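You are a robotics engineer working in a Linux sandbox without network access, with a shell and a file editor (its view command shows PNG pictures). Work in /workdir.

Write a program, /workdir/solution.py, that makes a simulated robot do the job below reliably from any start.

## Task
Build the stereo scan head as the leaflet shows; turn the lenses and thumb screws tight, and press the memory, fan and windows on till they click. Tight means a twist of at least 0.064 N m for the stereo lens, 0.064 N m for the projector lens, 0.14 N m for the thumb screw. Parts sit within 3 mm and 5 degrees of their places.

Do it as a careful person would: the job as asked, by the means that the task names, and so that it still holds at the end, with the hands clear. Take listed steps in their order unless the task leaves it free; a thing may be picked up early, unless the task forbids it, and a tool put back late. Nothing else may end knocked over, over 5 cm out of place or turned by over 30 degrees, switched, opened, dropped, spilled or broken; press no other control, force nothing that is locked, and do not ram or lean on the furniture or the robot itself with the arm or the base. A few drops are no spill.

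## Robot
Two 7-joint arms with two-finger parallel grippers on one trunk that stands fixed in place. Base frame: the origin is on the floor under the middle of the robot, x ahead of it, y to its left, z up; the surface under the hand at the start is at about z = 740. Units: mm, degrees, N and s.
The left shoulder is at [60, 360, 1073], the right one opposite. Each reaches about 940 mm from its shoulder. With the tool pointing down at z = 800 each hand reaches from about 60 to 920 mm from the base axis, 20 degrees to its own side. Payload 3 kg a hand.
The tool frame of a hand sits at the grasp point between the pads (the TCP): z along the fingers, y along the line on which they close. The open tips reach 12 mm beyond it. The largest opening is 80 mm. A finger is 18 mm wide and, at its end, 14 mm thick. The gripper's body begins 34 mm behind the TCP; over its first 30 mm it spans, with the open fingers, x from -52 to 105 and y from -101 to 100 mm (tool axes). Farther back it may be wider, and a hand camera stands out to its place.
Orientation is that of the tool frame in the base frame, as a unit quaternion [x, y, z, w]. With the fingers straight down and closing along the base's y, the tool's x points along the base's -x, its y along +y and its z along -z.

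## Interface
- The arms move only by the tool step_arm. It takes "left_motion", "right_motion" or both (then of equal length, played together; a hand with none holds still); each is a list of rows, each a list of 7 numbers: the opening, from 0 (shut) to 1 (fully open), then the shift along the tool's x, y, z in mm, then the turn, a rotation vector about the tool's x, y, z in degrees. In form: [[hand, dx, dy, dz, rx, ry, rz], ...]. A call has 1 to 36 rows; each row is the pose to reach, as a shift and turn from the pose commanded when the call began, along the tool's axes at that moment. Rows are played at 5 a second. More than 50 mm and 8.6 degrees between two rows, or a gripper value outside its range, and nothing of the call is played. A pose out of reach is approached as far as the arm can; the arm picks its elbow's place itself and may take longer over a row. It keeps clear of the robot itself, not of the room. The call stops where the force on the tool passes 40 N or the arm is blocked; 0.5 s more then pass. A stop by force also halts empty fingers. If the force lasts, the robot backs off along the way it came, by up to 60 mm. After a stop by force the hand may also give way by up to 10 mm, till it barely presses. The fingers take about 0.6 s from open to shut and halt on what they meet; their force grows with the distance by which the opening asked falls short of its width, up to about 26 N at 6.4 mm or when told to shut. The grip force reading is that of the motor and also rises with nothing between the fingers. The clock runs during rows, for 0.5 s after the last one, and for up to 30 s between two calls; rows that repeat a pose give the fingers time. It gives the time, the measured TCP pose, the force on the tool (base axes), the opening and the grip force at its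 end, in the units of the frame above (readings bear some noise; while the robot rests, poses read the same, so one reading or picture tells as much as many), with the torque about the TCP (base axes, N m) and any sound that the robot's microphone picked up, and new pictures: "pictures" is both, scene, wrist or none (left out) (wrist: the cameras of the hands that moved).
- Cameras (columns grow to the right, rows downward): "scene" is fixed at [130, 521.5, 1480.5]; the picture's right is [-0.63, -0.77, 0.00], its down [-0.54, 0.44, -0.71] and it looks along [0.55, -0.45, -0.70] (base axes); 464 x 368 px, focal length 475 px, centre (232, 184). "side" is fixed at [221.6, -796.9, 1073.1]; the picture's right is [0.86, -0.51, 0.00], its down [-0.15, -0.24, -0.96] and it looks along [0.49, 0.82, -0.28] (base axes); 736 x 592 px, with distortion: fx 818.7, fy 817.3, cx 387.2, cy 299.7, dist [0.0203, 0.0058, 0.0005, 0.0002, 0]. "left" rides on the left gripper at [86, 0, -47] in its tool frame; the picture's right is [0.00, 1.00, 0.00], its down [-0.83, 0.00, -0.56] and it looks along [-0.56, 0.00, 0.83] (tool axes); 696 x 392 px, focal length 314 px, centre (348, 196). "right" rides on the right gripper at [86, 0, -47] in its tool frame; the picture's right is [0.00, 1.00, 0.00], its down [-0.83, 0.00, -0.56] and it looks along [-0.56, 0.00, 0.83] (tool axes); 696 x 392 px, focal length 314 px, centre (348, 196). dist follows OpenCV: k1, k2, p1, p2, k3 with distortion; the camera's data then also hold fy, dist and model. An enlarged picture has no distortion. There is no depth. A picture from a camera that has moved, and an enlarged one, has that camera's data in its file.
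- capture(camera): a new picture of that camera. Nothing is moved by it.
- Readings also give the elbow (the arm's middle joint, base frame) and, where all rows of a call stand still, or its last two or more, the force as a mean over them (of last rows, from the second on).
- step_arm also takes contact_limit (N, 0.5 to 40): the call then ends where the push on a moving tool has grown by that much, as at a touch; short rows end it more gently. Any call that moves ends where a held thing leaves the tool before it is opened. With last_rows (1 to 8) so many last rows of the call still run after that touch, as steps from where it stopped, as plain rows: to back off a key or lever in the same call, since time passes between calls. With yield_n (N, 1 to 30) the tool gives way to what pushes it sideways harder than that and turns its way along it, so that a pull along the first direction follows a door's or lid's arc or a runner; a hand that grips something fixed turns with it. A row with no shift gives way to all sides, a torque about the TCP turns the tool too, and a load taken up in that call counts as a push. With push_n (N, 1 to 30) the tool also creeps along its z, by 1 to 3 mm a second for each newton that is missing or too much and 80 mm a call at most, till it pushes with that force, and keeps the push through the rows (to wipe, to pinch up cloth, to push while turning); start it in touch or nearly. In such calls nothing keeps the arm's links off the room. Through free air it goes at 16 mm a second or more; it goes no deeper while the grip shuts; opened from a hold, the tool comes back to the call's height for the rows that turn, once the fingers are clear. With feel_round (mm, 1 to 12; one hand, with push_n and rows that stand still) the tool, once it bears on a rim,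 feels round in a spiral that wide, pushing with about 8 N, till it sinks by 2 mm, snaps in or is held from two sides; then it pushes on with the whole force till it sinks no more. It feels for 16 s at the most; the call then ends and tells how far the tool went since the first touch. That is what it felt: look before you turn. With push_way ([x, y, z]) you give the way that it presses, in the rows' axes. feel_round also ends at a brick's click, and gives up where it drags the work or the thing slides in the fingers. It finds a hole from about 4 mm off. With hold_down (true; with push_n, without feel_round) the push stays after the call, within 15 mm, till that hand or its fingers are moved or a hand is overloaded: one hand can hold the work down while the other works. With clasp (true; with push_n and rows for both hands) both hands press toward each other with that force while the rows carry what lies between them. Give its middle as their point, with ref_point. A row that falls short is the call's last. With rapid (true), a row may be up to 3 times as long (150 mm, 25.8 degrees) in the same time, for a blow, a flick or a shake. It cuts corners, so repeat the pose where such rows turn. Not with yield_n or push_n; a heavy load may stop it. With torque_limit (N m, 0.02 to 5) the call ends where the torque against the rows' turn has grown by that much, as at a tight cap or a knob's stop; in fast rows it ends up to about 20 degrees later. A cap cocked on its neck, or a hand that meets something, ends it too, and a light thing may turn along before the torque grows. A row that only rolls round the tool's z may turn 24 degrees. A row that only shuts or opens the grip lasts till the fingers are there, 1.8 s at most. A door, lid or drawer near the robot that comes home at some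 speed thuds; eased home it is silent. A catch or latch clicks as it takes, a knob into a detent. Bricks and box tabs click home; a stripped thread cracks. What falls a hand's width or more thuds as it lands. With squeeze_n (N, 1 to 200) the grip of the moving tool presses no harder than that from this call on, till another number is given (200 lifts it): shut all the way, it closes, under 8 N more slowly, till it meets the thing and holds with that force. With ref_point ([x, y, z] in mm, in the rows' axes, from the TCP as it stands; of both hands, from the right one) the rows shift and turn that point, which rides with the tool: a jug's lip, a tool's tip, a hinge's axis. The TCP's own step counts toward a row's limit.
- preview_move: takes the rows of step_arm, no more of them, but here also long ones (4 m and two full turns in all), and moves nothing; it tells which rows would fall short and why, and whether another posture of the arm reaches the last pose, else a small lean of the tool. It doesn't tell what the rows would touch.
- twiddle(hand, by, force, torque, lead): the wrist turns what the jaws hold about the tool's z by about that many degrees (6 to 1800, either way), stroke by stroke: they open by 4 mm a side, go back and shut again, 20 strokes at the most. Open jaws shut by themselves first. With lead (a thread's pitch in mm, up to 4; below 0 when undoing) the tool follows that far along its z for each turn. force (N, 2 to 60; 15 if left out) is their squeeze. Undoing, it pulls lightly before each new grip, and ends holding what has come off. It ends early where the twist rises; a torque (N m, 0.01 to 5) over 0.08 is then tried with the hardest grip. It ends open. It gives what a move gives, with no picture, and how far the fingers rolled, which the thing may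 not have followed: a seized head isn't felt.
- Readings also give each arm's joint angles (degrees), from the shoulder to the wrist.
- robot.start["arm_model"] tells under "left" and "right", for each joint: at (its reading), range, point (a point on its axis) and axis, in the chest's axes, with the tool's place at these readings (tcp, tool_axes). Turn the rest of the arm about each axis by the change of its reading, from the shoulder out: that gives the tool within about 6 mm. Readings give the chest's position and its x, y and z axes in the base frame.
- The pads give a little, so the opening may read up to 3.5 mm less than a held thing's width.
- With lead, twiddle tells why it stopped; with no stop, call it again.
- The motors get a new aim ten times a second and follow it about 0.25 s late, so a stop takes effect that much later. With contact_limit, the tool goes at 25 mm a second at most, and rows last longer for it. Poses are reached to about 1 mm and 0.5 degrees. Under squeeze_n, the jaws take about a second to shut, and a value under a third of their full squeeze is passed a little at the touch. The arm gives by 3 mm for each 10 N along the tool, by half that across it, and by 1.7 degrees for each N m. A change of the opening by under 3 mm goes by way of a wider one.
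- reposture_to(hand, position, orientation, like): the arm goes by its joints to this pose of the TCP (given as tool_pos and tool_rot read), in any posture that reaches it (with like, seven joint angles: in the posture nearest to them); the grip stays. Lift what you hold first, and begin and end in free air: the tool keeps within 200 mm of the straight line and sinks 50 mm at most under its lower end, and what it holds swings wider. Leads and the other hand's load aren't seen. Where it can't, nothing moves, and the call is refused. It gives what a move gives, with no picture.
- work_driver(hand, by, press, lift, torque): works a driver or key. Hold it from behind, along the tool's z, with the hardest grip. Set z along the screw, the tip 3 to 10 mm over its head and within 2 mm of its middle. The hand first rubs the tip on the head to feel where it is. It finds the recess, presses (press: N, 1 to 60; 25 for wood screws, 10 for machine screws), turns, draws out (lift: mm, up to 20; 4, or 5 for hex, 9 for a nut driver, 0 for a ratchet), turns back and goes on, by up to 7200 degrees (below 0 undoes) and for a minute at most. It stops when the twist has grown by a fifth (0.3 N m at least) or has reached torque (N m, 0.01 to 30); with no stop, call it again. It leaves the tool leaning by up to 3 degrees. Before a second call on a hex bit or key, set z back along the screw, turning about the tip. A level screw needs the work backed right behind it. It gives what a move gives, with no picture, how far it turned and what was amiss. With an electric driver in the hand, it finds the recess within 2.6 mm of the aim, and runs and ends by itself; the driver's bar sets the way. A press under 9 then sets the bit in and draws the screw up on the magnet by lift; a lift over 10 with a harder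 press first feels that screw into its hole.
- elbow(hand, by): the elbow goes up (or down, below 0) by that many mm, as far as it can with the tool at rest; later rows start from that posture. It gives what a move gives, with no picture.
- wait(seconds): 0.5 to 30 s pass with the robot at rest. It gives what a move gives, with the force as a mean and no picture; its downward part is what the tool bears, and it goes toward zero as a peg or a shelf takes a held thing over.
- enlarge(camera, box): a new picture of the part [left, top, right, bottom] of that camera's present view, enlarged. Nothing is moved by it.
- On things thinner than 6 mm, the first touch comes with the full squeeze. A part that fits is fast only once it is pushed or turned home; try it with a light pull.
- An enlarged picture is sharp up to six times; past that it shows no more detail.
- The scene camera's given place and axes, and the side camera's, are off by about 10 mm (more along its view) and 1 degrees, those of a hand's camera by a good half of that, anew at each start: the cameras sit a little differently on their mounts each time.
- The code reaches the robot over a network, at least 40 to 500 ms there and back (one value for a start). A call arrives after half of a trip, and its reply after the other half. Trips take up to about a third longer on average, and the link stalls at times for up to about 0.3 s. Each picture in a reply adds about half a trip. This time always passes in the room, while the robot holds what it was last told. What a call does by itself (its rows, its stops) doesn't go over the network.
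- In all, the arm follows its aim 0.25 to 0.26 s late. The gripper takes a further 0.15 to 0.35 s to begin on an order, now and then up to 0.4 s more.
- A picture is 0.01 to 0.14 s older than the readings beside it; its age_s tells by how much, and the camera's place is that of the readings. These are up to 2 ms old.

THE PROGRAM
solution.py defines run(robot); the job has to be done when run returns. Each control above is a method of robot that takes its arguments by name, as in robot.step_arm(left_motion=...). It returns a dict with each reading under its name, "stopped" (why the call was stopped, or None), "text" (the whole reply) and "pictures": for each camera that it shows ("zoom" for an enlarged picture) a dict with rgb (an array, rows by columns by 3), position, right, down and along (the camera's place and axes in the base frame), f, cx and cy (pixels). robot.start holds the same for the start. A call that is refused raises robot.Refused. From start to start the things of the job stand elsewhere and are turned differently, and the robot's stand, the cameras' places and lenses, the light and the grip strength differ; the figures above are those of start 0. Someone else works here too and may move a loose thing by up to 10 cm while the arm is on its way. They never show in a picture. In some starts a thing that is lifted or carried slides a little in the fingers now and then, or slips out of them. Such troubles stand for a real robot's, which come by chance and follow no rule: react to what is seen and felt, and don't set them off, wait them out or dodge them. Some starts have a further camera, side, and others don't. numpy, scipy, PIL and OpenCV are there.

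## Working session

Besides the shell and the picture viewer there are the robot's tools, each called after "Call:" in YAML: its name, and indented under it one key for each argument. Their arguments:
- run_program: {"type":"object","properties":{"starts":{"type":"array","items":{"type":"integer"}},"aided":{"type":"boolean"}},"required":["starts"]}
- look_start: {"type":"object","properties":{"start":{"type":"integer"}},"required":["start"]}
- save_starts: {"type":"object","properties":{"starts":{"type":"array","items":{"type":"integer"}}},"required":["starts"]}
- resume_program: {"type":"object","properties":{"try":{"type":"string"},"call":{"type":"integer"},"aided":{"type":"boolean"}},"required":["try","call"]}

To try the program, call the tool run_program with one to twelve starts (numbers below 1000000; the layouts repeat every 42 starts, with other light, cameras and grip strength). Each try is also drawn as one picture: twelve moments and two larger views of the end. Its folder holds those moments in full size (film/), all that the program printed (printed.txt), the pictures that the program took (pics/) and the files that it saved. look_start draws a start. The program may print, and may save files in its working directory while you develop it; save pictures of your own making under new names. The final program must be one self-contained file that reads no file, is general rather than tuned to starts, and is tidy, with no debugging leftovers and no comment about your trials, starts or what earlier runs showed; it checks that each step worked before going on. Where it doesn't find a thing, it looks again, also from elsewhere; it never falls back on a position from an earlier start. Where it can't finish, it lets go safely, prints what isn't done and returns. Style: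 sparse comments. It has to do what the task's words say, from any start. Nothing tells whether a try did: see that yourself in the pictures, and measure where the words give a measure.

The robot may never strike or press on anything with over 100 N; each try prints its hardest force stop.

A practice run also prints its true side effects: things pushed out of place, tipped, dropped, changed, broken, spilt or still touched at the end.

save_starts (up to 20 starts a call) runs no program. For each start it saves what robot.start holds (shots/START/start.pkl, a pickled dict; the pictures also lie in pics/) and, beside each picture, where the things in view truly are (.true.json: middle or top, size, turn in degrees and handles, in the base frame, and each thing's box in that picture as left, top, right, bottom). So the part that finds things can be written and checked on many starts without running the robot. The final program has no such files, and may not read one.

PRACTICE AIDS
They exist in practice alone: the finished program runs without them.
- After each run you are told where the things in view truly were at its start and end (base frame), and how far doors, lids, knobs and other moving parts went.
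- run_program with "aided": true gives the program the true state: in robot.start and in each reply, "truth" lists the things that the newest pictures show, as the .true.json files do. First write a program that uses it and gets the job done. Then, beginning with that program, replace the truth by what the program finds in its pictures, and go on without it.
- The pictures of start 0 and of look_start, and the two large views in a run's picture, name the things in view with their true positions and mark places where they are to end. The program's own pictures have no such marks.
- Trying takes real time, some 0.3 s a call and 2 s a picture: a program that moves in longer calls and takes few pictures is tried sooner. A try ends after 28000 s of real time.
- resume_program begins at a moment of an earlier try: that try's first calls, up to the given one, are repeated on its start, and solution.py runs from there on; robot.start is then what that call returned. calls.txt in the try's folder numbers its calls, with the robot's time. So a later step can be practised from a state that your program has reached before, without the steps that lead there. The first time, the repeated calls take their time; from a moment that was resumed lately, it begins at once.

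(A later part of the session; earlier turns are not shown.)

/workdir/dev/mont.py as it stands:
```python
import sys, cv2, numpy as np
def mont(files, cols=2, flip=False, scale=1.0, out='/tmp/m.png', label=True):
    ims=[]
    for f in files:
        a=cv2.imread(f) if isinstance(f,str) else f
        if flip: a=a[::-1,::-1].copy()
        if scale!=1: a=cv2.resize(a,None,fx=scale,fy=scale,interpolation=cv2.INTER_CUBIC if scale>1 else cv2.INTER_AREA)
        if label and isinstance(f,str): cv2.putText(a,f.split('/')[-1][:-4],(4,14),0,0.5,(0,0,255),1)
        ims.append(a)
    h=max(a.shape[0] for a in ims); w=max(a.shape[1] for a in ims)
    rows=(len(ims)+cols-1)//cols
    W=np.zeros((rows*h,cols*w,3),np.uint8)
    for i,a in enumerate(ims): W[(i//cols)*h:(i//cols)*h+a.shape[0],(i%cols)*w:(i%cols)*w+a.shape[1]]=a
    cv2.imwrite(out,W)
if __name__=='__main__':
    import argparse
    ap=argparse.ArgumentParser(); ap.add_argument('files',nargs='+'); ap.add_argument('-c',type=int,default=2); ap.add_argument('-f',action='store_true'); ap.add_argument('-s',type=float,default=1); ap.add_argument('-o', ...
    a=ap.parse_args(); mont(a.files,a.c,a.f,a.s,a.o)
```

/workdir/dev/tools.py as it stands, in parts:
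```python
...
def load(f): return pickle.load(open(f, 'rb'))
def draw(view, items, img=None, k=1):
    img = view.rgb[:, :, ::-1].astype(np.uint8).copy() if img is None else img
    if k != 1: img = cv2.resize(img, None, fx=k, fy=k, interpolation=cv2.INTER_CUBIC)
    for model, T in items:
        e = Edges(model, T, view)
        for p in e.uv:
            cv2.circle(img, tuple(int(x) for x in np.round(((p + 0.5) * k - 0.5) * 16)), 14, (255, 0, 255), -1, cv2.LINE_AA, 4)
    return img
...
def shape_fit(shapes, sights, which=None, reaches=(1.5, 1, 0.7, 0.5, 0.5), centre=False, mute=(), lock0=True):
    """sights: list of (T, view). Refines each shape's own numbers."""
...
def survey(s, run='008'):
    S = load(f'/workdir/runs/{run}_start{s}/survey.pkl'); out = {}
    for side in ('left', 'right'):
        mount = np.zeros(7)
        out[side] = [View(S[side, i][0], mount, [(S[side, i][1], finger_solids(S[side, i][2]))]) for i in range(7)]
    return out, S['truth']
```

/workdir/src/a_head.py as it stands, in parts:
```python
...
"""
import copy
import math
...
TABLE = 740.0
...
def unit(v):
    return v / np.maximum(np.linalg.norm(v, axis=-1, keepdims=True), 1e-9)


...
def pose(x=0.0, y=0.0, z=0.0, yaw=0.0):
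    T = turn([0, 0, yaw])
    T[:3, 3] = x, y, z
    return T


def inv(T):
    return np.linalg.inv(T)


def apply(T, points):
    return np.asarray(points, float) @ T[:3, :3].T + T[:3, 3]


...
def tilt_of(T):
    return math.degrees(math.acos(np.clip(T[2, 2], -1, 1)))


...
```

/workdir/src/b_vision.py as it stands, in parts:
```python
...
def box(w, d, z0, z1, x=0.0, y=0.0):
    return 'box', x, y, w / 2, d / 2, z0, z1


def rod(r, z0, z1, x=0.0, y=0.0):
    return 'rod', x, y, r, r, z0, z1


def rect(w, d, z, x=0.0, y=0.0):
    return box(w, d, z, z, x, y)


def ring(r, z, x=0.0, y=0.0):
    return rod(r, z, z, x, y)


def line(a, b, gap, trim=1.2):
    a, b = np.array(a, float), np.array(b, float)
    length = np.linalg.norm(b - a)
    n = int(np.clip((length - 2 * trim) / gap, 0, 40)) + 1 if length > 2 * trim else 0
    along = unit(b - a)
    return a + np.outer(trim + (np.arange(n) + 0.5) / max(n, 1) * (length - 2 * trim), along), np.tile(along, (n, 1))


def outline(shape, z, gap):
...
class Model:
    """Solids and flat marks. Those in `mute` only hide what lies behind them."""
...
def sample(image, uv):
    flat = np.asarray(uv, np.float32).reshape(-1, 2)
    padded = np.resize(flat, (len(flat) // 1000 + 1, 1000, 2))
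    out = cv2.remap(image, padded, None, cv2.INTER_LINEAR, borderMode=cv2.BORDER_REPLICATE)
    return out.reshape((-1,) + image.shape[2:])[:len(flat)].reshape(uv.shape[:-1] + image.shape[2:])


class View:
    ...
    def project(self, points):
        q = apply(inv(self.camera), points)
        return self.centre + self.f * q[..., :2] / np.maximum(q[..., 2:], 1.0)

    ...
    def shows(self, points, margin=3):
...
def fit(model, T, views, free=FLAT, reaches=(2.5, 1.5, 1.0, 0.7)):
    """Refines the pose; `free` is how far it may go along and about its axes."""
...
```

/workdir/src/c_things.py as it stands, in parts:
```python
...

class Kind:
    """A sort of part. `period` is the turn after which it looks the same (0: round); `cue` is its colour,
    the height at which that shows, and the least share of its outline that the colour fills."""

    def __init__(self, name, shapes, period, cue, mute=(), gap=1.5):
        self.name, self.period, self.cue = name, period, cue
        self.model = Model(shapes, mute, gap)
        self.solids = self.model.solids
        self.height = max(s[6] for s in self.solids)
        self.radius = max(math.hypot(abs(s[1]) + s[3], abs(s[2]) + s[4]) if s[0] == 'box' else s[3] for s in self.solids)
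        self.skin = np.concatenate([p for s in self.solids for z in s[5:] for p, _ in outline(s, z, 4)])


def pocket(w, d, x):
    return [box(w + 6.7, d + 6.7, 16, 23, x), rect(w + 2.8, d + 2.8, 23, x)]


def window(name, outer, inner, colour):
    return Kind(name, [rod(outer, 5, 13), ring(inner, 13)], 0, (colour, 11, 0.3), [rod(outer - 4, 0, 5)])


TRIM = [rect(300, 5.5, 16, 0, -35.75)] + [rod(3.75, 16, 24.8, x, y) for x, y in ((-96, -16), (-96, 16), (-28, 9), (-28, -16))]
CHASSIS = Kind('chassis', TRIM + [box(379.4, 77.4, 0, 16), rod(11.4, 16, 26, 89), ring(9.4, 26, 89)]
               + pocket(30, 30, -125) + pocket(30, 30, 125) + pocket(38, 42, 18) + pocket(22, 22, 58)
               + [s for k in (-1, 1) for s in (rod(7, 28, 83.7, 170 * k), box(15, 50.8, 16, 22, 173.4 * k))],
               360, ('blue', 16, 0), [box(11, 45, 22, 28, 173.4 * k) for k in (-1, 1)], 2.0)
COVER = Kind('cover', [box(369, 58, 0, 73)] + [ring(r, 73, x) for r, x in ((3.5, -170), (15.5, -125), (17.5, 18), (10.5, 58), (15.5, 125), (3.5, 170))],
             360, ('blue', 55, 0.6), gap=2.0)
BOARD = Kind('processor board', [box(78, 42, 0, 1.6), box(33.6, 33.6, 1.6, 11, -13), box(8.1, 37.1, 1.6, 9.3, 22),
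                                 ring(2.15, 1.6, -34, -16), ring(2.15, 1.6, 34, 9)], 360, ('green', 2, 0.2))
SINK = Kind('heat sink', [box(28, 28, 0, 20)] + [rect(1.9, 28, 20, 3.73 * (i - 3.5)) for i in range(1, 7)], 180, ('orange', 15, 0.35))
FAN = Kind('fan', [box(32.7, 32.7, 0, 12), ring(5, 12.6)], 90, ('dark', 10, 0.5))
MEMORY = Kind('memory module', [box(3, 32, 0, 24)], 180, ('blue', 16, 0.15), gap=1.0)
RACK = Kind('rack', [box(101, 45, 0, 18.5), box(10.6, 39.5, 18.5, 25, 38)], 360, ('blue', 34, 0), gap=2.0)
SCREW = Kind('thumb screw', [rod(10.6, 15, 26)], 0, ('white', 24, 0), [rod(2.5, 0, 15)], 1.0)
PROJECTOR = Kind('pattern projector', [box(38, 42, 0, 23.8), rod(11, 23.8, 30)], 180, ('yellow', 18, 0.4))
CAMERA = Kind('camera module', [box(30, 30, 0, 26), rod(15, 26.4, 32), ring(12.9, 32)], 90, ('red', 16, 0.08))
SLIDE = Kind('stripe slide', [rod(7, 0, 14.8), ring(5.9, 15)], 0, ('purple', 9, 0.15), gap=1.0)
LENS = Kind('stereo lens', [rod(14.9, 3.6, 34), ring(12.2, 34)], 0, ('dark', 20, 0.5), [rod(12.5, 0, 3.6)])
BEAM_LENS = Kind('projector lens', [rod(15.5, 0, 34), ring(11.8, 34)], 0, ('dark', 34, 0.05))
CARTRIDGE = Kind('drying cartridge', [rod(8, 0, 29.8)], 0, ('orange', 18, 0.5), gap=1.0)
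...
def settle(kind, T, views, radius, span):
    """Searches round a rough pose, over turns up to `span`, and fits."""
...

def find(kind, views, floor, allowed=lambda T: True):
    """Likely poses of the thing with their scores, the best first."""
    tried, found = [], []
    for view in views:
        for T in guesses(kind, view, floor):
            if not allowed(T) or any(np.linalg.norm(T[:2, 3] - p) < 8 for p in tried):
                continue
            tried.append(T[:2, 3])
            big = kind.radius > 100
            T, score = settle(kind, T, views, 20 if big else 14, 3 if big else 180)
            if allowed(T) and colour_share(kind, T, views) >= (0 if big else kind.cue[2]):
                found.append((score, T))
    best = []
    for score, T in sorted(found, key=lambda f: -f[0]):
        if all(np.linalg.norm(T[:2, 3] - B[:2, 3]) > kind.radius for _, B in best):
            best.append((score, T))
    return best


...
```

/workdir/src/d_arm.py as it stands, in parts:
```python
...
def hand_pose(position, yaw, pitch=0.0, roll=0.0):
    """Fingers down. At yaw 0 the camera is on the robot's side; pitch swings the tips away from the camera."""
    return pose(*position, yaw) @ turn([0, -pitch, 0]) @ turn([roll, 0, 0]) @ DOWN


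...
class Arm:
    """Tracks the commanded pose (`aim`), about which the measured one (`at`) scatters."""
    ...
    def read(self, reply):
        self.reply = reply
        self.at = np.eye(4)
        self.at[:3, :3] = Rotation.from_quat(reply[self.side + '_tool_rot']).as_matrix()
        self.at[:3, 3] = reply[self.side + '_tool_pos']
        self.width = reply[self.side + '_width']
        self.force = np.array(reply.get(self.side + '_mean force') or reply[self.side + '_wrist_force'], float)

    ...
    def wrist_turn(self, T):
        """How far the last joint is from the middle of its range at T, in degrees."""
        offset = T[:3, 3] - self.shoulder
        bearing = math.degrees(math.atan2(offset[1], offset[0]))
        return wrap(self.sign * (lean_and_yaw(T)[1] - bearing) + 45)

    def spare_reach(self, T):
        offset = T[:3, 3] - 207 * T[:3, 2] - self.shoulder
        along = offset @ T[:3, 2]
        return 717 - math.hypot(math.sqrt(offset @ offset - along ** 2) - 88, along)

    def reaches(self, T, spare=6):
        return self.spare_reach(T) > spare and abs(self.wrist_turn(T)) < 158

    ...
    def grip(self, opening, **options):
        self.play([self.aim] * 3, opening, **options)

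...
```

View /tmp/m.png

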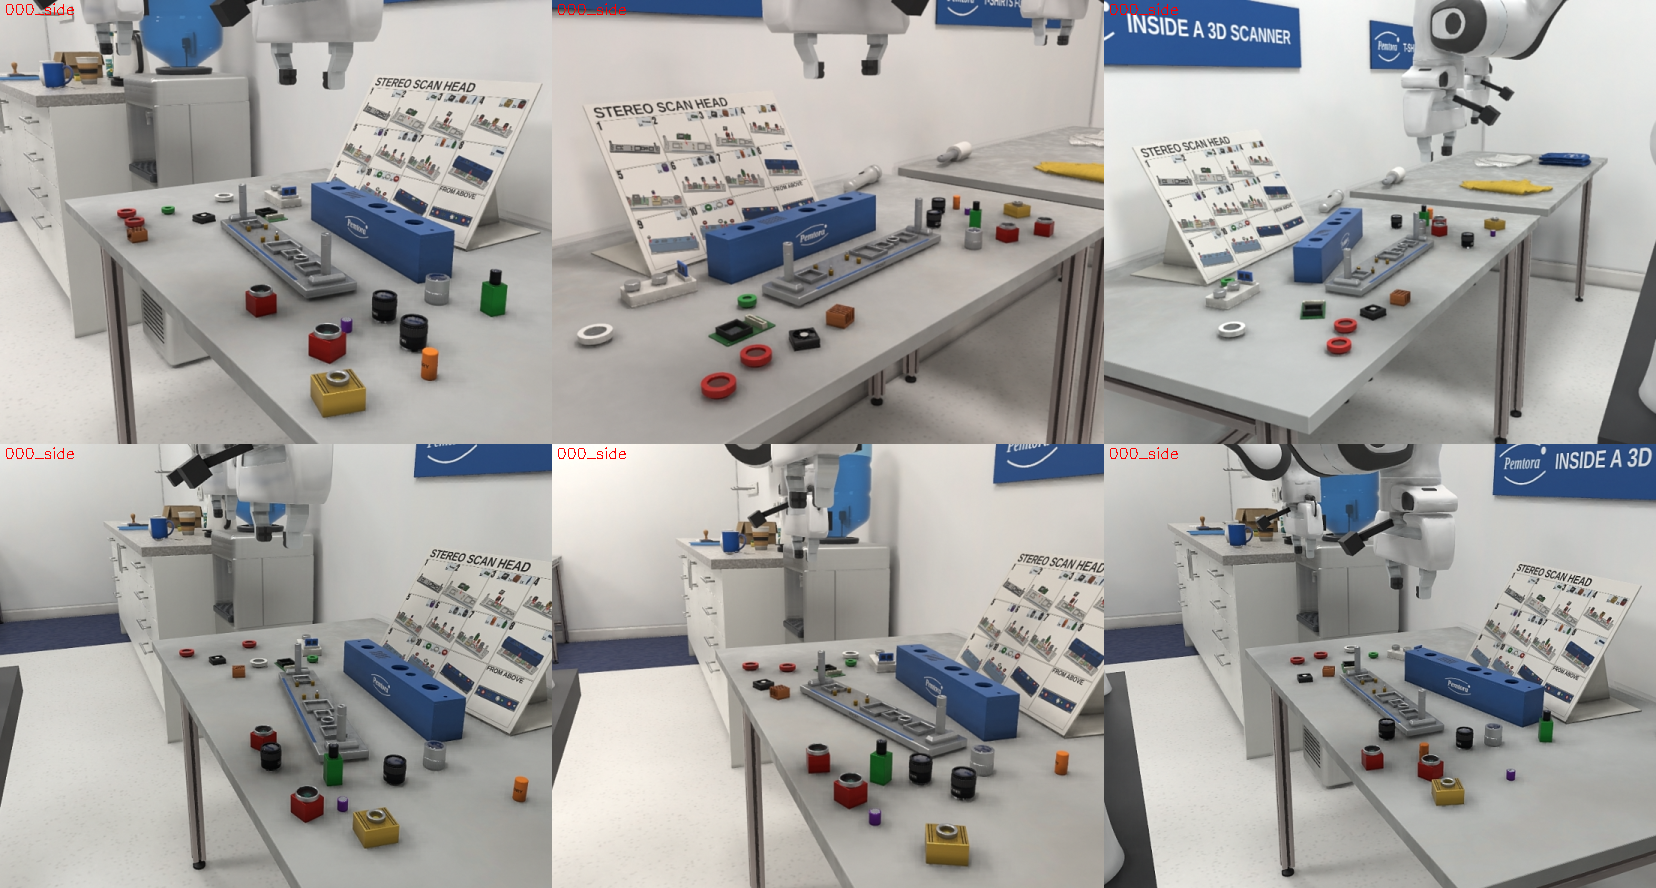

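```bash
cd /workdir/dev && cat > o5.py <<'EOF'
from tools import *
ims=[]
for s in range(10):
    V,truth=survey(s); cal=load(f'/workdir/dev/cal_s{s}.pkl')
    for side in V: V[side][0].mount[:]=cal[s,side][0]
    xs=np.arange(1120,760,-1.0); ys=np.arange(520,-520,-1.0)
    P=np.stack(np.meshgrid(xs,ys,[740.],indexing='ij'),-1)[:,:,0]
    img=np.zeros(P.shape,np.uint8)
    for v in (V['left'][0],V['right'][0],V['left'][6],V['right'][1],V['left'][1]):
        ok=v.shows(P.reshape(-1,3)).reshape(P.shape[:2])
        img[ok]=sample(v.rgb,v.project(P))[ok][:,::-1]
    for x in (900,950,1000): cv2.line(img,(0,1120-x),(1040,1120-x),(0,0,255),1)
    for y in range(-400,500,200): cv2.line(img,(520-y,0),(520-y,30),(0,0,255),1)
    ims.append(img)
mont(ims,2,scale=0.7)
EOF
python3 o5.py
```

```text
(no output)
```

View /tmp/m.png

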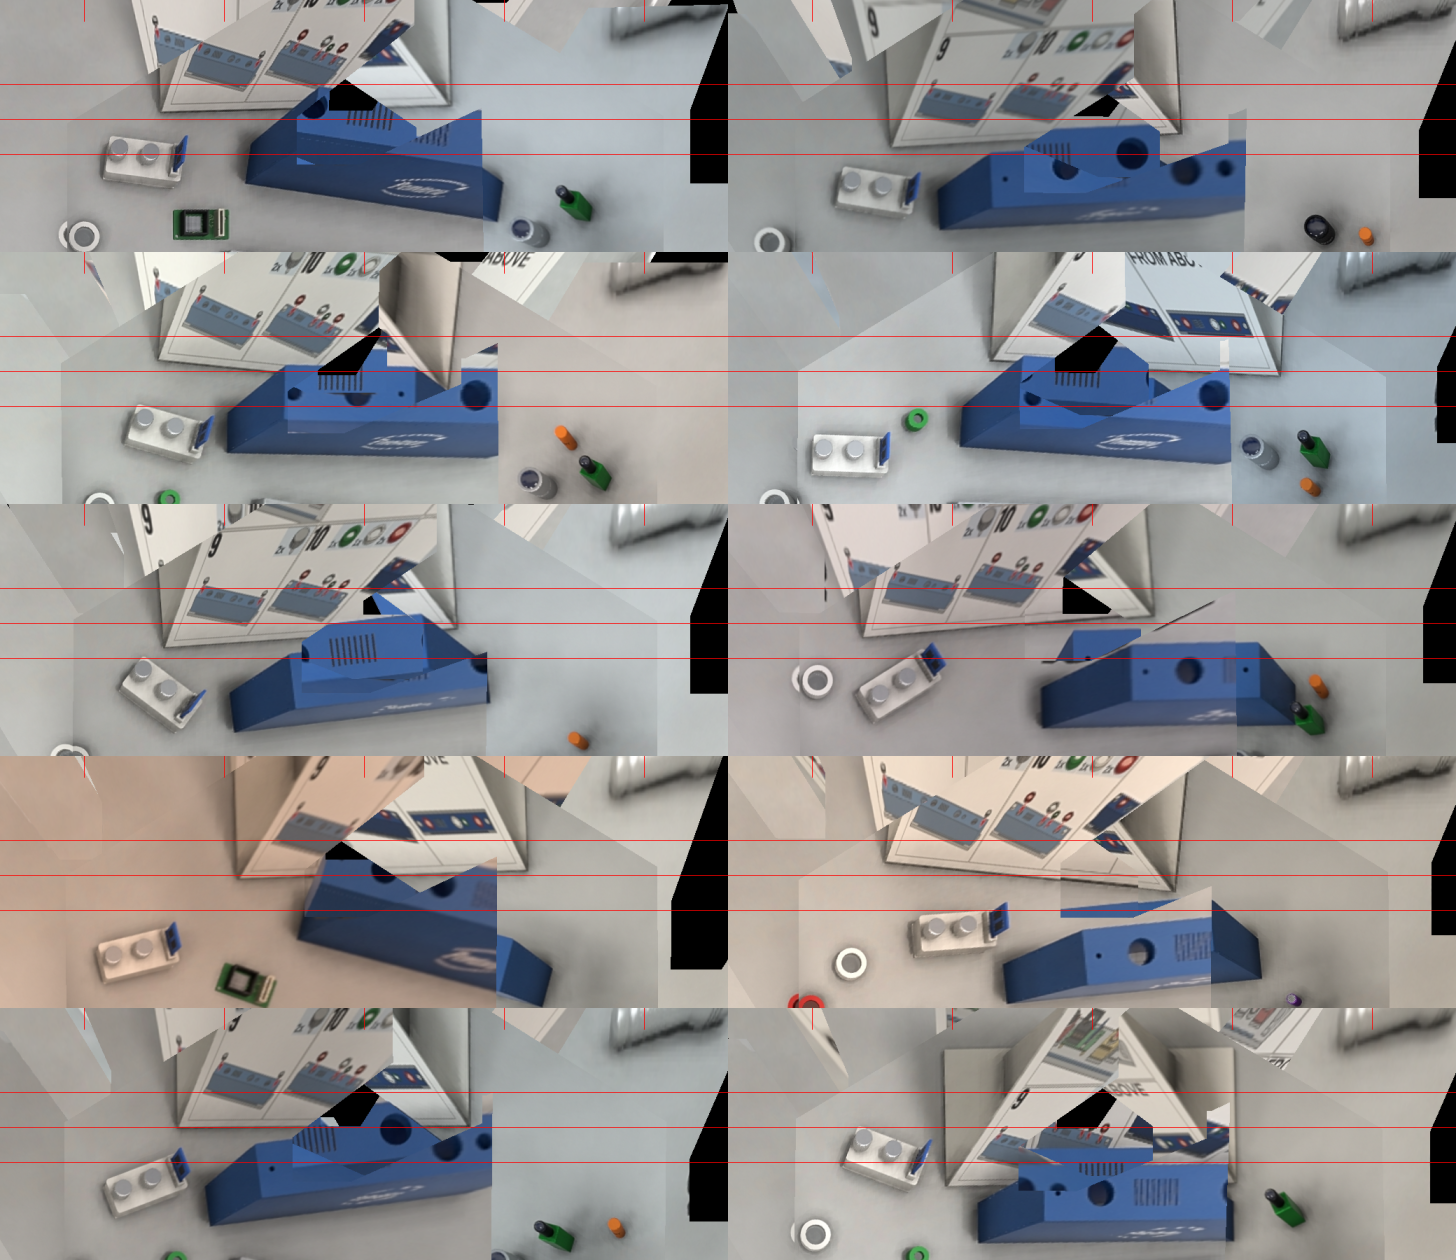

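```bash
cd /workdir/dev && cat > o6.py <<'EOF'
from tools import *
sights=[];racks=[]
for s in range(10):
    V,truth=survey(s); cal=load(f'/workdir/dev/cal_s{s}.pkl')
    for side in V: V[side][0].mount[:]=cal[s,side][0]
    t=[x for x in truth if x['name']=='scanner cover'][0]
    for side in V:
        vs=[v for v in V[side]]
        T=pose(*t['centre'][:2],cal[s,side][1][2,3],t['yaw'])
        T=fit(Model([box(369,58,0,73)]),T,vs,reaches=(3,2.5,1.5,1,0.7))
        sights+=[(T,V[side][i]) for i in (2,3,4,6)]
    m=[x for x in truth if x['name']=='memory module'][0]
    T=pose(*m['centre'][:2],cal[s,'left'][1][2,3],m['yaw'])
    R=Model([box(3,32,25,42),rod(10.6,21,31,-36),rod(10.6,21,31,-76)],gap=1)
    T=fit(R,T,[V['left'][i] for i in (1,6)])
    racks+=[(T,V['left'][i]) for i in (1,6)]
sh=shape_fit(COVER.model.shapes,sights,reaches=(3,2,1.5,1,0.7,0.5),centre=True)
sh=shape_fit([box(3,32,25,42),rod(10.6,21,31,-36),rod(10.6,21,31,-76),box(10.6,39.5,18.5,25),box(101,45,0,18.5,-38)],racks,reaches=(3,2,1.5,1,0.7,0.5),centre=True)
ims=[draw(v,[(Model(sh),T)])[100:350,200:650] for T,v in racks[1:12:2]]
mont(ims,3,scale=1.2)
EOF
python3 o6.py
```

```text
   box c(0.02 -0.06) 368.99 x 57.76 z 0.21..72.79 n=15211 good=0.60
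   rod c(-170.21 -0.02) r 2.60 z 73.06..73.06 n=840 good=0.56
   rod c(-125.18 -0.10) r 14.00 z 73.10..73.10 n=5134 good=0.53
   rod c(18.06 -0.26) r 15.96 z 73.06..73.06 n=6304 good=0.61
   rod c(58.14 -0.20) r 8.96 z 73.02..73.02 n=3491 good=0.61
   rod c(125.22 -0.18) r 13.99 z 73.12..73.12 n=4622 good=0.56
   rod c(170.28 -0.16) r 2.63 z 73.05..73.05 n=823 good=0.53
   box c(-0.05 0.34) 3.23 x 30.94 z 24.05..41.21 n=2676 good=0.38
   rod c(-35.98 0.21) r 10.98 z 21.51..30.60 n=3035 good=0.29
   rod c(-75.96 0.26) r 10.90 z 21.32..30.53 n=2968 good=0.29
   box c(-0.08 0.32) 10.89 x 39.80 z 18.29..24.85 n=2935 good=0.30
   box c(-37.98 0.42) 100.27 x 48.22 z 2.01..18.17 n=5301 good=0.35
```

View /tmp/m.png

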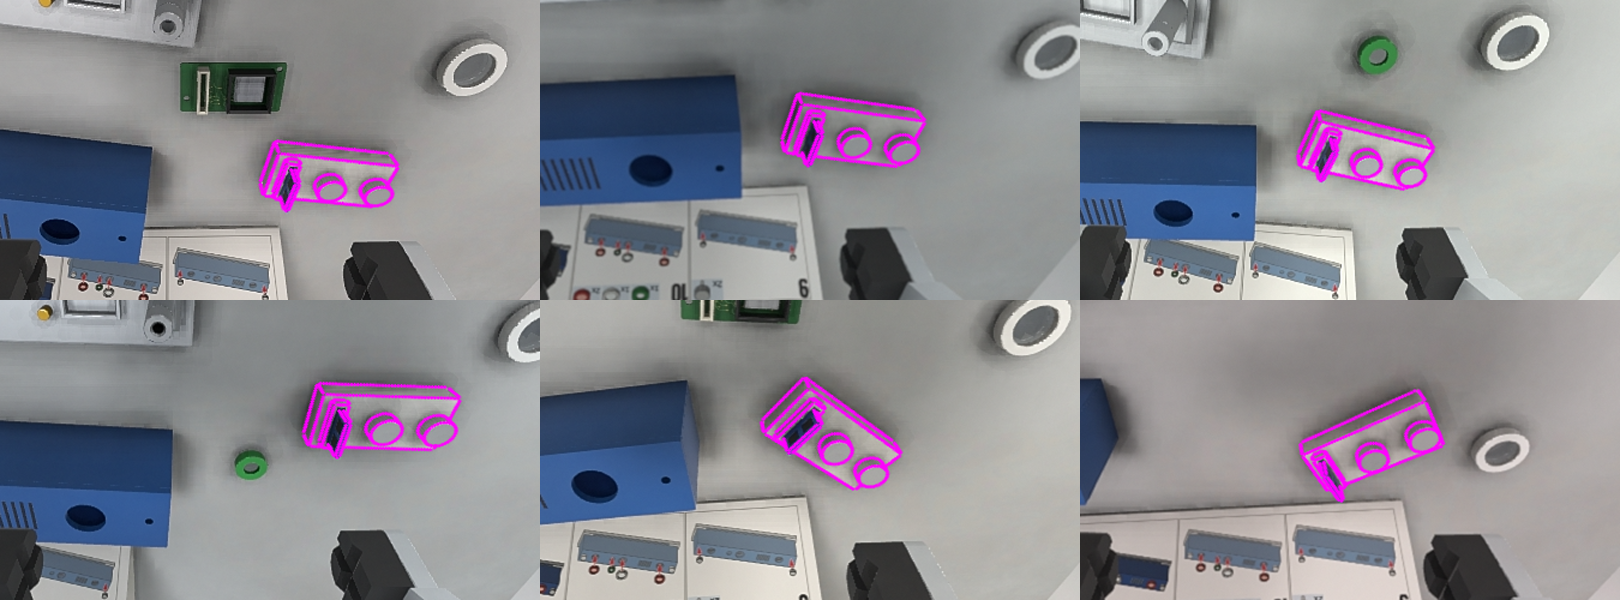

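```bash
cd /workdir
python3 - <<'EOF'
import re
p='/workdir/src/c_things.py'
s=open(p).read()
a=s.index('class Kind:'); b=s.index('HUES =')
new='''class Kind:
    """A sort of part. `period` is the turn after which it looks the same (0: round). `cue` is its colour, the height
    at which that shows and the least share of the outline that it fills. `grip` is the place along x, the lowest and
    highest level for the pads, and the widths across y and, if it may be held that way too, across x."""

    def __init__(self, name, shapes, period, cue, grip=None, mute=(), gap=1.5):
        self.name, self.period, self.cue, self.grip = name, period, cue, grip
        self.model = Model(shapes, mute, gap)
        self.solids = self.model.solids
        self.height = max(s[6] for s in self.solids)
        self.radius = max(math.hypot(abs(s[1]) + s[3], abs(s[2]) + s[4]) if s[0] == 'box' else abs(s[1]) + s[3] for s in self.solids)
        self.skin = np.concatenate([p for s in self.solids for z in s[5:] for p, _ in outline(s, z, 4)])


def pocket(w, d, x):
    return [box(w + 6.7, d + 6.7, 16, 23, x), rect(w + 2.8, d + 2.8, 23, x)]


def window(name, outer, inner, colour):
    return Kind(name, [rod(outer, 5, 13), ring(inner, 13)], 0, (colour, 11, 0.3), (0, 6, 13, 2 * outer, 2 * outer), [rod(outer - 5, 0, 5)])


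TRIM = [rect(300, 5.5, 16, 0, -35.75)] + [rod(3.75, 16, 24.8, x, y) for x, y in ((-96, -16), (-96, 16), (-28, 9), (-28, -16))]
CHASSIS = Kind('chassis', TRIM + [box(379.4, 77.4, 0, 16), rod(11.4, 16, 26, 89), ring(9.4, 26, 89)]
               + pocket(30, 30, -125) + pocket(30, 30, 125) + pocket(38, 42, 18) + pocket(22, 22, 58)
               + [s for k in (-1, 1) for s in (rod(7, 28, 83.7, 170 * k), box(15, 50.8, 16, 22, 173.4 * k))],
               360, ('blue', 16, 0), None, [box(11, 45, 22, 28, 173.4 * k) for k in (-1, 1)], 2.0)
COVER = Kind('cover', [box(369, 58, 0, 73)] + [ring(r, 73, x) for r, x in ((2.6, -170), (14, -125), (16, 18), (9, 58), (14, 125), (2.6, 170))],
             360, ('blue', 55, 0.6), (0, 45, 73, 58, None), gap=2.0)
BOARD = Kind('processor board', [box(78, 42, 0, 1.6), box(33.6, 33.6, 1.6, 11, -13), box(8.1, 37.1, 1.6, 9.3, 22),
                                 ring(2.15, 1.6, -34, -16), ring(2.15, 1.6, 34, 9)], 360, ('green', 2, 0.2), (-13, 3, 11, 33.6, None))
SINK = Kind('heat sink', [box(28, 28, 0, 20)], 180, ('orange', 15, 0.35), (0, 9.5, 20, 28, 28), gap=1.0)
FAN = Kind('fan', [box(32.7, 32.7, 0, 12), ring(5, 12.6)], 90, ('dark', 10, 0.5), (0, 2, 12, 32.7, 32.7))
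MEMORY = Kind('memory module', [box(3, 32, 0, 24)], 180, ('blue', 16, 0.15), (0, 10, 24, None, 3), gap=1.0)
SCREW = Kind('thumb screw', [rod(10.8, 16.4, 25.6)], 0, ('white', 24, 0), (0, 15.5, 25.6, 21.6, 21.6), [rod(2.5, 0, 16.4)], 1.0)
RACK = Kind('rack', [box(100, 48, 0, 18.2, -38), box(10.8, 39.7, 18.2, 25)], 360, ('blue', 34, 0), gap=2.0)
FULL_RACK = Kind('rack', RACK.solids + [box(3, 32, 25, 42), rod(10.8, 21.4, 30.6, -36), rod(10.8, 21.4, 30.6, -76)], 360, ('blue', 34, 0.02))
PROJECTOR = Kind('pattern projector', [box(38, 42, 0, 23.8), rod(11, 23.8, 30)], 180, ('yellow', 18, 0.4), (0, 9, 23.8, 42, 38))
CAMERA = Kind('camera module', [box(30, 30, 0, 26), rod(15, 26.4, 32), ring(12.9, 32)], 90, ('red', 16, 0.08), (0, 9, 26, 30, 30))
SLIDE = Kind('stripe slide', [rod(7, 0, 14.8), ring(5.9, 15)], 0, ('purple', 9, 0.15), (0, 7.5, 15, 14, 14), gap=1.0)
LENS = Kind('stereo lens', [rod(14.9, 3.6, 34), ring(12.2, 34)], 0, ('dark', 20, 0.5), (0, 19, 34, 29.5, 29.5), [rod(12.5, 0, 3.6)])
BEAM_LENS = Kind('projector lens', [rod(15.5, 0, 34), ring(11.8, 34)], 0, ('dark', 34, 0.05), (0, 19, 34, 31, 31))
CARTRIDGE = Kind('drying cartridge', [rod(8, 0, 29.8)], 0, ('orange', 18, 0.5), (0, 14, 30, 16, 16), gap=1.0)
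TEXTURE = Kind('texture camera', [box(22, 22, 0, 40), rod(7, 40, 57)], 90, ('green', 24, 0.25), (0, 20, 40, 22, 22))
RED = window('red window', 18.5, 11.5, 'red')
GREEN = window('green window', 13.5, 6.6, 'green')
WHITE = window('white window', 20.5, 13.6, 'white')

'''
s=s[:a]+new+s[b:]
s=s.replace("""            T, score = settle(kind, T, views, 20 if big else 14, 3 if big else 180)""","""            T, score = settle(kind, T, views, 20 if big else 14, 3 if big else span)""")
s=s.replace("def find(kind, views, floor, allowed=lambda T: True):","def find(kind, views, floor, allowed=lambda T: True, span=50):")
open(p,'w').write(s)
EOF
cat > src/e_plan.py <<'EOF'
# ---------------------------------------------------------------- planning

def patch(xs, ys, zs):
    return np.stack(np.meshgrid(xs, ys, zs), -1).reshape(-1, 3).astype(float)


def hand_skin(width):
    """Points on the underside of the fingers, the gripper's body and the camera, in the tool frame."""
    half, across = width / 2, np.linspace(-101, 101, 25)
    parts = [patch(np.linspace(-32, 32, 8), across, [-34]), patch([-32, 32], across, [-60]),
             patch([-52, -42], np.linspace(-32, 32, 8), [-55]), patch([42, 52, 62], [-6, 6], [-52]),
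             patch(np.linspace(70, 102, 5), np.linspace(-20, 20, 5), [-35]), patch([108], [-20, 0, 20], [-58])]
    for k in (-1, 1):
        parts += [patch([-9, 0, 9], k * (half + np.array([0, 7, 14])), [12, 3]),
                  patch([-10, 0, 10], k * (half + np.array([2, 10, 18])), [-8]),
                  patch([-10.5, 0, 10.5], k * (half + np.array([4, 15, 26])), [-20])]
    return np.concatenate(parts)


class Obstacles:
    """Things as upright columns on the table, and the slanting leaflet behind them."""

    def __init__(self, things, back):
        self.back = back
        rows = []
        for thing in things:
            for kind, x, y, a, b, _, top in thing.kind.solids:
                size = (a, b, 0) if kind == 'box' else (0, 0, a)
                rows.append((*apply(thing.T, [x, y, top]), *unit(thing.T[:2, 0]), *size))
        self.columns = np.float32(rows)

    def clearance(self, points):
        """The least distance of each set of points (the last but one axis) from any obstacle."""
        p = np.float32(points)
        least = np.minimum(p[..., 2] - TABLE, self.back + 0.45 * (p[..., 2] - TABLE) - p[..., 0])
        low, high = p.reshape(-1, 3).min(0) - 15, p.reshape(-1, 3).max(0) + 15
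        for x, y, top, c, s, a, b, r in self.columns:
            size = math.hypot(a, b) + r
            if top < low[2] or not (low[0] - size < x < high[0] + size and low[1] - size < y < high[1] + size):
                continue
            dx, dy, dz = p[..., 0] - x, p[..., 1] - y, p[..., 2] - top
            du, dv = np.abs(dx * c + dy * s) - a, np.abs(dy * c - dx * s) - b
            aside = np.hypot(np.maximum(du, 0), np.maximum(dv, 0)) + np.minimum(np.maximum(du, dv), 0) - r
            least = np.minimum(least, np.hypot(np.maximum(aside, 0), np.maximum(dz, 0)) + np.minimum(np.maximum(aside, dz), 0))
        return least.min(-1)


def grasp_pose(kind, yaw, tips, pitch, roll=0.0):
    """The hand in the part's frame, with the pads' lowest corner at the level `tips`."""
    x, _, top = kind.grip[:3]
    middle = (tips + min(top, tips + 18)) / 2
    G = hand_pose((x, 0, middle), yaw, pitch, roll)
    level = tips + 12 * math.cos(math.radians(pitch)) + 9 * abs(math.sin(math.radians(pitch)))
    return G @ pose(z=(level - middle) / G[2, 2])


def grip_width(kind, yaw):
    return kind.grip[3] if yaw % 180 < 45 else kind.grip[4]


def stance_cost(arm, hands, width, obstacles):
    """What it costs to have the hand at each of these poses with that opening."""
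    cost = np.array([abs(arm.wrist_turn(H)) / 150 + 3 / arm.spare_reach(H) if arm.reaches(H) else np.inf for H in hands])
    able = np.isfinite(cost)
    if able.any():
        room = obstacles.clearance(np.array([apply(H, hand_skin(width)) for H in np.array(hands)[able]]))
        cost[able] += np.where(room > 0.4, 8 * np.exp(-room / 2.5), np.inf)
    return cost


Plan = collections.namedtuple('Plan', 'cost arm grasp goal width margin')


def plan(arm, kind, start, goal, obstacles, free_turn, pitches):
    """The cheapest grasp that serves both at `start` and at `goal`; with `free_turn` the goal's yaw is chosen too."""
    low, top = kind.grip[1:3]
    yaws = [y for y in range(0, 360, 90 if kind.period else 15) if grip_width(kind, y)]
    best = Plan(np.inf, arm, None, None, 0, 0)
    for pitch in pitches:
        for tips in np.arange(low, max(top - 6.5, low) + 0.1, 2.0):
            fixed = abs(pitch) / 6 + max(0, 14 - (top - tips)) ** 2 / 25
            if fixed >= best.cost:
                continue
            grasps = [grasp_pose(kind, yaw, tips, pitch) for yaw in yaws]
            for width in {grip_width(kind, yaw) for yaw in yaws}:
                ways = [G for G, yaw in zip(grasps, yaws) if grip_width(kind, yaw) == width]
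                put = stance_cost(arm, [goal @ G for G in ways], width + 5, obstacles)
                for margin, penalty in ((7, 0), (3.5, 1.5)):
                    take = stance_cost(arm, [start @ G for G in ways], min(width + 2 * margin, 80), obstacles)
                    total = take[:, None] + put + fixed + penalty
                    if not free_turn:
                        total[~np.eye(len(ways), dtype=bool)] = np.inf
                    i, j = np.unravel_index(total.argmin(), total.shape)
                    if total[i, j] < best.cost:
                        best = Plan(total[i, j], arm, ways[i], goal @ ways[j] @ inv(ways[i]), width, margin)
    return best


EOF
sed -i 's/^import copy$/import collections\nimport copy/' src/a_head.py
cat > dev/t_plan.py <<'EOF'
from tools import *
import time
class Th:
    def __init__(s,kind,T): s.kind,s.T=kind,T
NAMES={'scanner chassis':CHASSIS,'processor board':BOARD,'copper heat sink':SINK,'cooling fan':FAN,'memory module':MEMORY,'camera module':CAMERA,'pattern projector':PROJECTOR,'stripe slide':SLIDE,'texture camera':TEXTURE,'drying cartridge':CARTRIDGE,'stereo lens':LENS,'projector lens':BEAM_LENS,'scanner cover':COVER,'thumb screw':SCREW}
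class R: pass
for s in map(int,sys.argv[1:]):
    r=R(); r.start=load(f'/workdir/shots/{s}/start.pkl')
    tr={}
    for f in glob.glob(f'/workdir/shots/{s}/pics/*.true.json'):
        d=json.load(open(f))
        for t in (d if isinstance(d,list) else d['things']): tr[t['name'],tuple(t['centre'])]=t
    things=[Th(NAMES[t['name']],pose(*t['centre'][:2],t['foot_top_z'][0],t['yaw'])) for t in tr.values()]
    get=lambda k:[t for t in things if t.kind is k]
    if not get(MEMORY) or len(get(CAMERA))<2 or len(get(LENS))<2: print(s,'incomplete'); continue
    M=get(MEMORY)[0].T
    things=[t for t in things if t.kind is not SCREW]+[Th(RACK,M@pose(z=-18)),Th(SCREW,M@pose(-36,0,-13)),Th(SCREW,M@pose(-76,0,-13))]
    C=get(CHASSIS)[0].T
    arms=[Arm(r,'left'),Arm(r,'right')]
    out=[]
    t0=time.time()
    for kind,i,u,z in [(BOARD,0,-62,25),(SINK,0,-75,28.1),(MEMORY,0,-40,27),(FAN,0,-75,46),(PROJECTOR,0,18,16),(CAMERA,0,-125,16),(CAMERA,1,125,16),(SLIDE,0,18,40),(BEAM_LENS,0,18,40),(LENS,0,-125,44),(LENS,1,125,44),(CARTRIDGE,0,89,16),(TEXTURE,0,58,16),(COVER,0,0,16),(SCREW,0,-170,74),(SCREW,1,170,74)]:
        if len(get(kind))<=i: continue
        th=get(kind)[i]; goal=C@pose(u,0,z)
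        ob=Obstacles([t for t in things if t is not th],930)
        ps=[plan(a,kind,th.T,goal,ob,kind.period==0,sorted(range(-35,36,5),key=abs)) for a in arms]
        p=min(ps,key=lambda p:p.cost)
        out.append('%s:%s'%(kind.name[:5],'--' if p.grasp is None else '%s%.0f/p%.0f'%(p.arm.side[0],p.cost,180-tilt_of(p.grasp))))
        th.T=goal
    print(s,' '.join(out),'%.0fs'%(time.time()-t0))
EOF
cd dev; head -c 400 ../shots/0/pics/000_scene.true.json; echo; python3 t_plan.py 0 1 2 3 4 5 6 7 8 9 10 11 12 13 14 15 16 17 18 19
```

```text
{"time_s": 0.0, "things": [{"name": "scanner chassis", "centre": [696.0, 22.0, 782.0], "size": [380.0, 78.0, 84.0], "yaw": -97.0, "tilt": 0, "foot_top_z": [740.0, 824.0], "box": [158, 130, 320, 222]}, {"name": "processor board", "centre": [798.0, 235.0, 746.0], "size": [78.0, 42.0, 11.0], "yaw": -90.0, "tilt": 0, "foot_top_z": [740.0, 751.0], "box": [117, 184, 157, 210]}, {"name": "copper heat sin
0 proce:l6/p0 heat :r4/p0 memor:l7/p10 fan:l4/p0 patte:r2/p0 camer:l8/p5 camer:r1/p0 strip:r6/p5 proje:r0/p0 stere:r2/p10 stere:r0/p0 dryin:r2/p5 textu:r1/p0 cover:-- thumb:l11/p15 thumb:l8/p10 29s
1 proce:l9/p10 heat :r5/p5 memor:l6/p0 fan:l5/p0 patte:r2/p0 camer:r6/p10 camer:r2/p0 strip:r6/p5 proje:r0/p0 stere:r1/p5 stere:r0/p0 dryin:r2/p5 textu:r1/p0 cover:l11/p30 thumb:l6/p0 thumb:l8/p10 29s
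2 proce:l6/p10 heat :r3/p0 memor:l6/p0 fan:l5/p0 patte:r2/p0 camer:l1/p0 camer:r1/p0 strip:r6/p5 proje:r0/p0 stere:l0/p0 stere:r0/p0 dryin:r3/p5 textu:r1/p0 cover:-- thumb:l7/p5 thumb:l8/p5 21s
3 proce:l6/p0 heat :l4/p0 memor:l6/p0 fan:l4/p0 patte:r2/p0 camer:l1/p0 camer:r1/p0 strip:r6/p5 proje:r0/p0 stere:l1/p0 stere:r0/p0 dryin:r3/p5 textu:r1/p0 cover:-- thumb:l6/p0 thumb:l8/p10 24s
4 proce:-- heat :r3/p0 memor:l6/p0 fan:r4/p0 patte:r2/p0 camer:r2/p5 camer:r1/p0 strip:r6/p5 proje:r1/p0 stere:l0/p0 stere:r0/p0 dryin:r2/p5 textu:-- cover:-- thumb:l6/p0 thumb:l7/p5 29s
5 proce:l6/p10 heat :r4/p0 memor:l8/p10 fan:r4/p0 patte:r2/p0 camer:l1/p0 camer:r2/p0 strip:r6/p5 proje:r6/p15 stere:l0/p0 stere:r0/p0 dryin:r7/p10 textu:r3/p0 cover:r3/p15 thumb:l7/p5 thumb:l9/p15 25s
6 proce:l6/p10 heat :l5/p0 memor:l6/p0 fan:l4/p0 patte:r2/p0 camer:l1/p0 camer:r2/p0 strip:r6/p5 proje:r1/p0 stere:r0/p0 stere:r0/p0 dryin:r2/p5 textu:r1/p0 cover:r3/p15 thumb:l6/p0 thumb:l7/p5 18s
7 proce:l6/p10 heat :r3/p0 memor:l10/p10 fan:l4/p0 patte:r2/p0 camer:l1/p0 camer:r2/p0 strip:r7/p5 proje:r2/p5 stere:r0/p0 stere:r0/p0 dryin:r2/p5 textu:r1/p0 cover:r4/p20 thumb:l8/p10 thumb:l8/p10 19s
8 proce:l6/p0 heat :r4/p0 memor:l10/p10 fan:l5/p0 patte:r1/p0 camer:r3/p10 camer:r1/p0 strip:r6/p5 proje:r0/p0 stere:r2/p10 stere:r0/p0 dryin:r2/p5 textu:r1/p0 cover:-- thumb:l7/p5 thumb:l6/p0 19s
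9 proce:-- heat :r3/p0 memor:l7/p10 fan:r4/p0 patte:r2/p0 camer:l2/p0 camer:r2/p0 strip:r6/p5 proje:r0/p0 stere:l0/p0 stere:r0/p0 dryin:r2/p5 textu:r1/p0 cover:r11/p30 thumb:l11/p15 thumb:l10/p20 16s
10 proce:-- heat :r4/p0 memor:l6/p0 fan:l5/p0 patte:r2/p0 camer:r5/p0 camer:r9/p25 strip:r6/p5 proje:r0/p0 stere:l0/p0 stere:r0/p0 dryin:r2/p5 textu:r1/p0 cover:l3/p15 thumb:l6/p0 thumb:l6/p0 20s
11 proce:l6/p10 heat :l4/p0 memor:l6/p0 fan:l5/p0 patte:r2/p0 camer:l1/p0 camer:r3/p0 strip:r6/p5 proje:r0/p0 stere:l0/p0 stere:r0/p0 dryin:r2/p5 textu:r1/p0 cover:-- thumb:l6/p0 thumb:l7/p5 22s
12 proce:l6/p10 heat :r5/p0 memor:l6/p0 fan:l4/p0 patte:r2/p0 camer:l1/p0 camer:r3/p0 strip:r6/p5 proje:r0/p0 stere:r1/p0 stere:r0/p0 dryin:r2/p5 textu:r1/p0 cover:-- thumb:l6/p0 thumb:l9/p15 28s
13 proce:l6/p0 heat :l5/p0 memor:l8/p10 fan:r4/p0 patte:r2/p0 camer:l2/p0 camer:r1/p0 strip:r6/p5 proje:r0/p0 stere:l1/p0 stere:r0/p0 dryin:r2/p5 textu:r1/p0 cover:-- thumb:l7/p5 thumb:l6/p0 26s
14 proce:r5/p0 heat :l4/p0 memor:l7/p0 fan:l5/p0 patte:r2/p0 camer:l1/p0 camer:r1/p0 strip:r6/p5 proje:l0/p0 stere:l0/p0 stere:r1/p0 dryin:r2/p5 textu:r1/p0 cover:-- thumb:l6/p0 thumb:l10/p20 22s
15 proce:l6/p10 heat :r4/p0 memor:l6/p0 fan:l4/p0 patte:r2/p0 camer:l1/p0 camer:r3/p0 strip:r6/p5 proje:r1/p0 stere:l0/p0 stere:r0/p0 dryin:r2/p5 textu:r1/p0 cover:-- thumb:l6/p0 thumb:l10/p20 21s
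16 proce:l6/p0 heat :r3/p0 memor:l6/p0 fan:l4/p0 patte:r2/p0 camer:r2/p5 camer:r1/p0 strip:r6/p5 proje:r0/p0 stere:r1/p0 stere:r0/p0 dryin:r2/p5 textu:r1/p0 cover:-- thumb:l6/p0 thumb:l8/p10 23s
17 proce:l6/p10 heat :r4/p0 memor:l6/p0 fan:l4/p0 patte:r2/p0 camer:l1/p0 camer:r1/p0 strip:r6/p5 proje:r1/p0 stere:l0/p0 stere:r0/p0 dryin:r2/p5 textu:r3/p0 cover:r7/p25 thumb:l6/p0 thumb:l8/p10 19s
18 proce:l7/p10 heat :l4/p0 memor:l7/p0 fan:l5/p0 patte:r1/p0 camer:r2/p0 camer:r2/p0 strip:r6/p5 proje:r0/p0 stere:r0/p0 stere:r0/p0 dryin:r3/p5 textu:r1/p0 cover:-- thumb:l6/p0 thumb:l6/p0 19s
19 proce:-- heat :r4/p0 memor:l7/p5 fan:l4/p0 patte:r2/p0 camer:l2/p0 camer:r2/p0 strip:r6/p5 proje:r3/p10 stere:l0/p0 stere:r0/p0 dryin:r2/p5 textu:r1/p0 cover:-- thumb:l6/p0 thumb:l10/p20 24s
```

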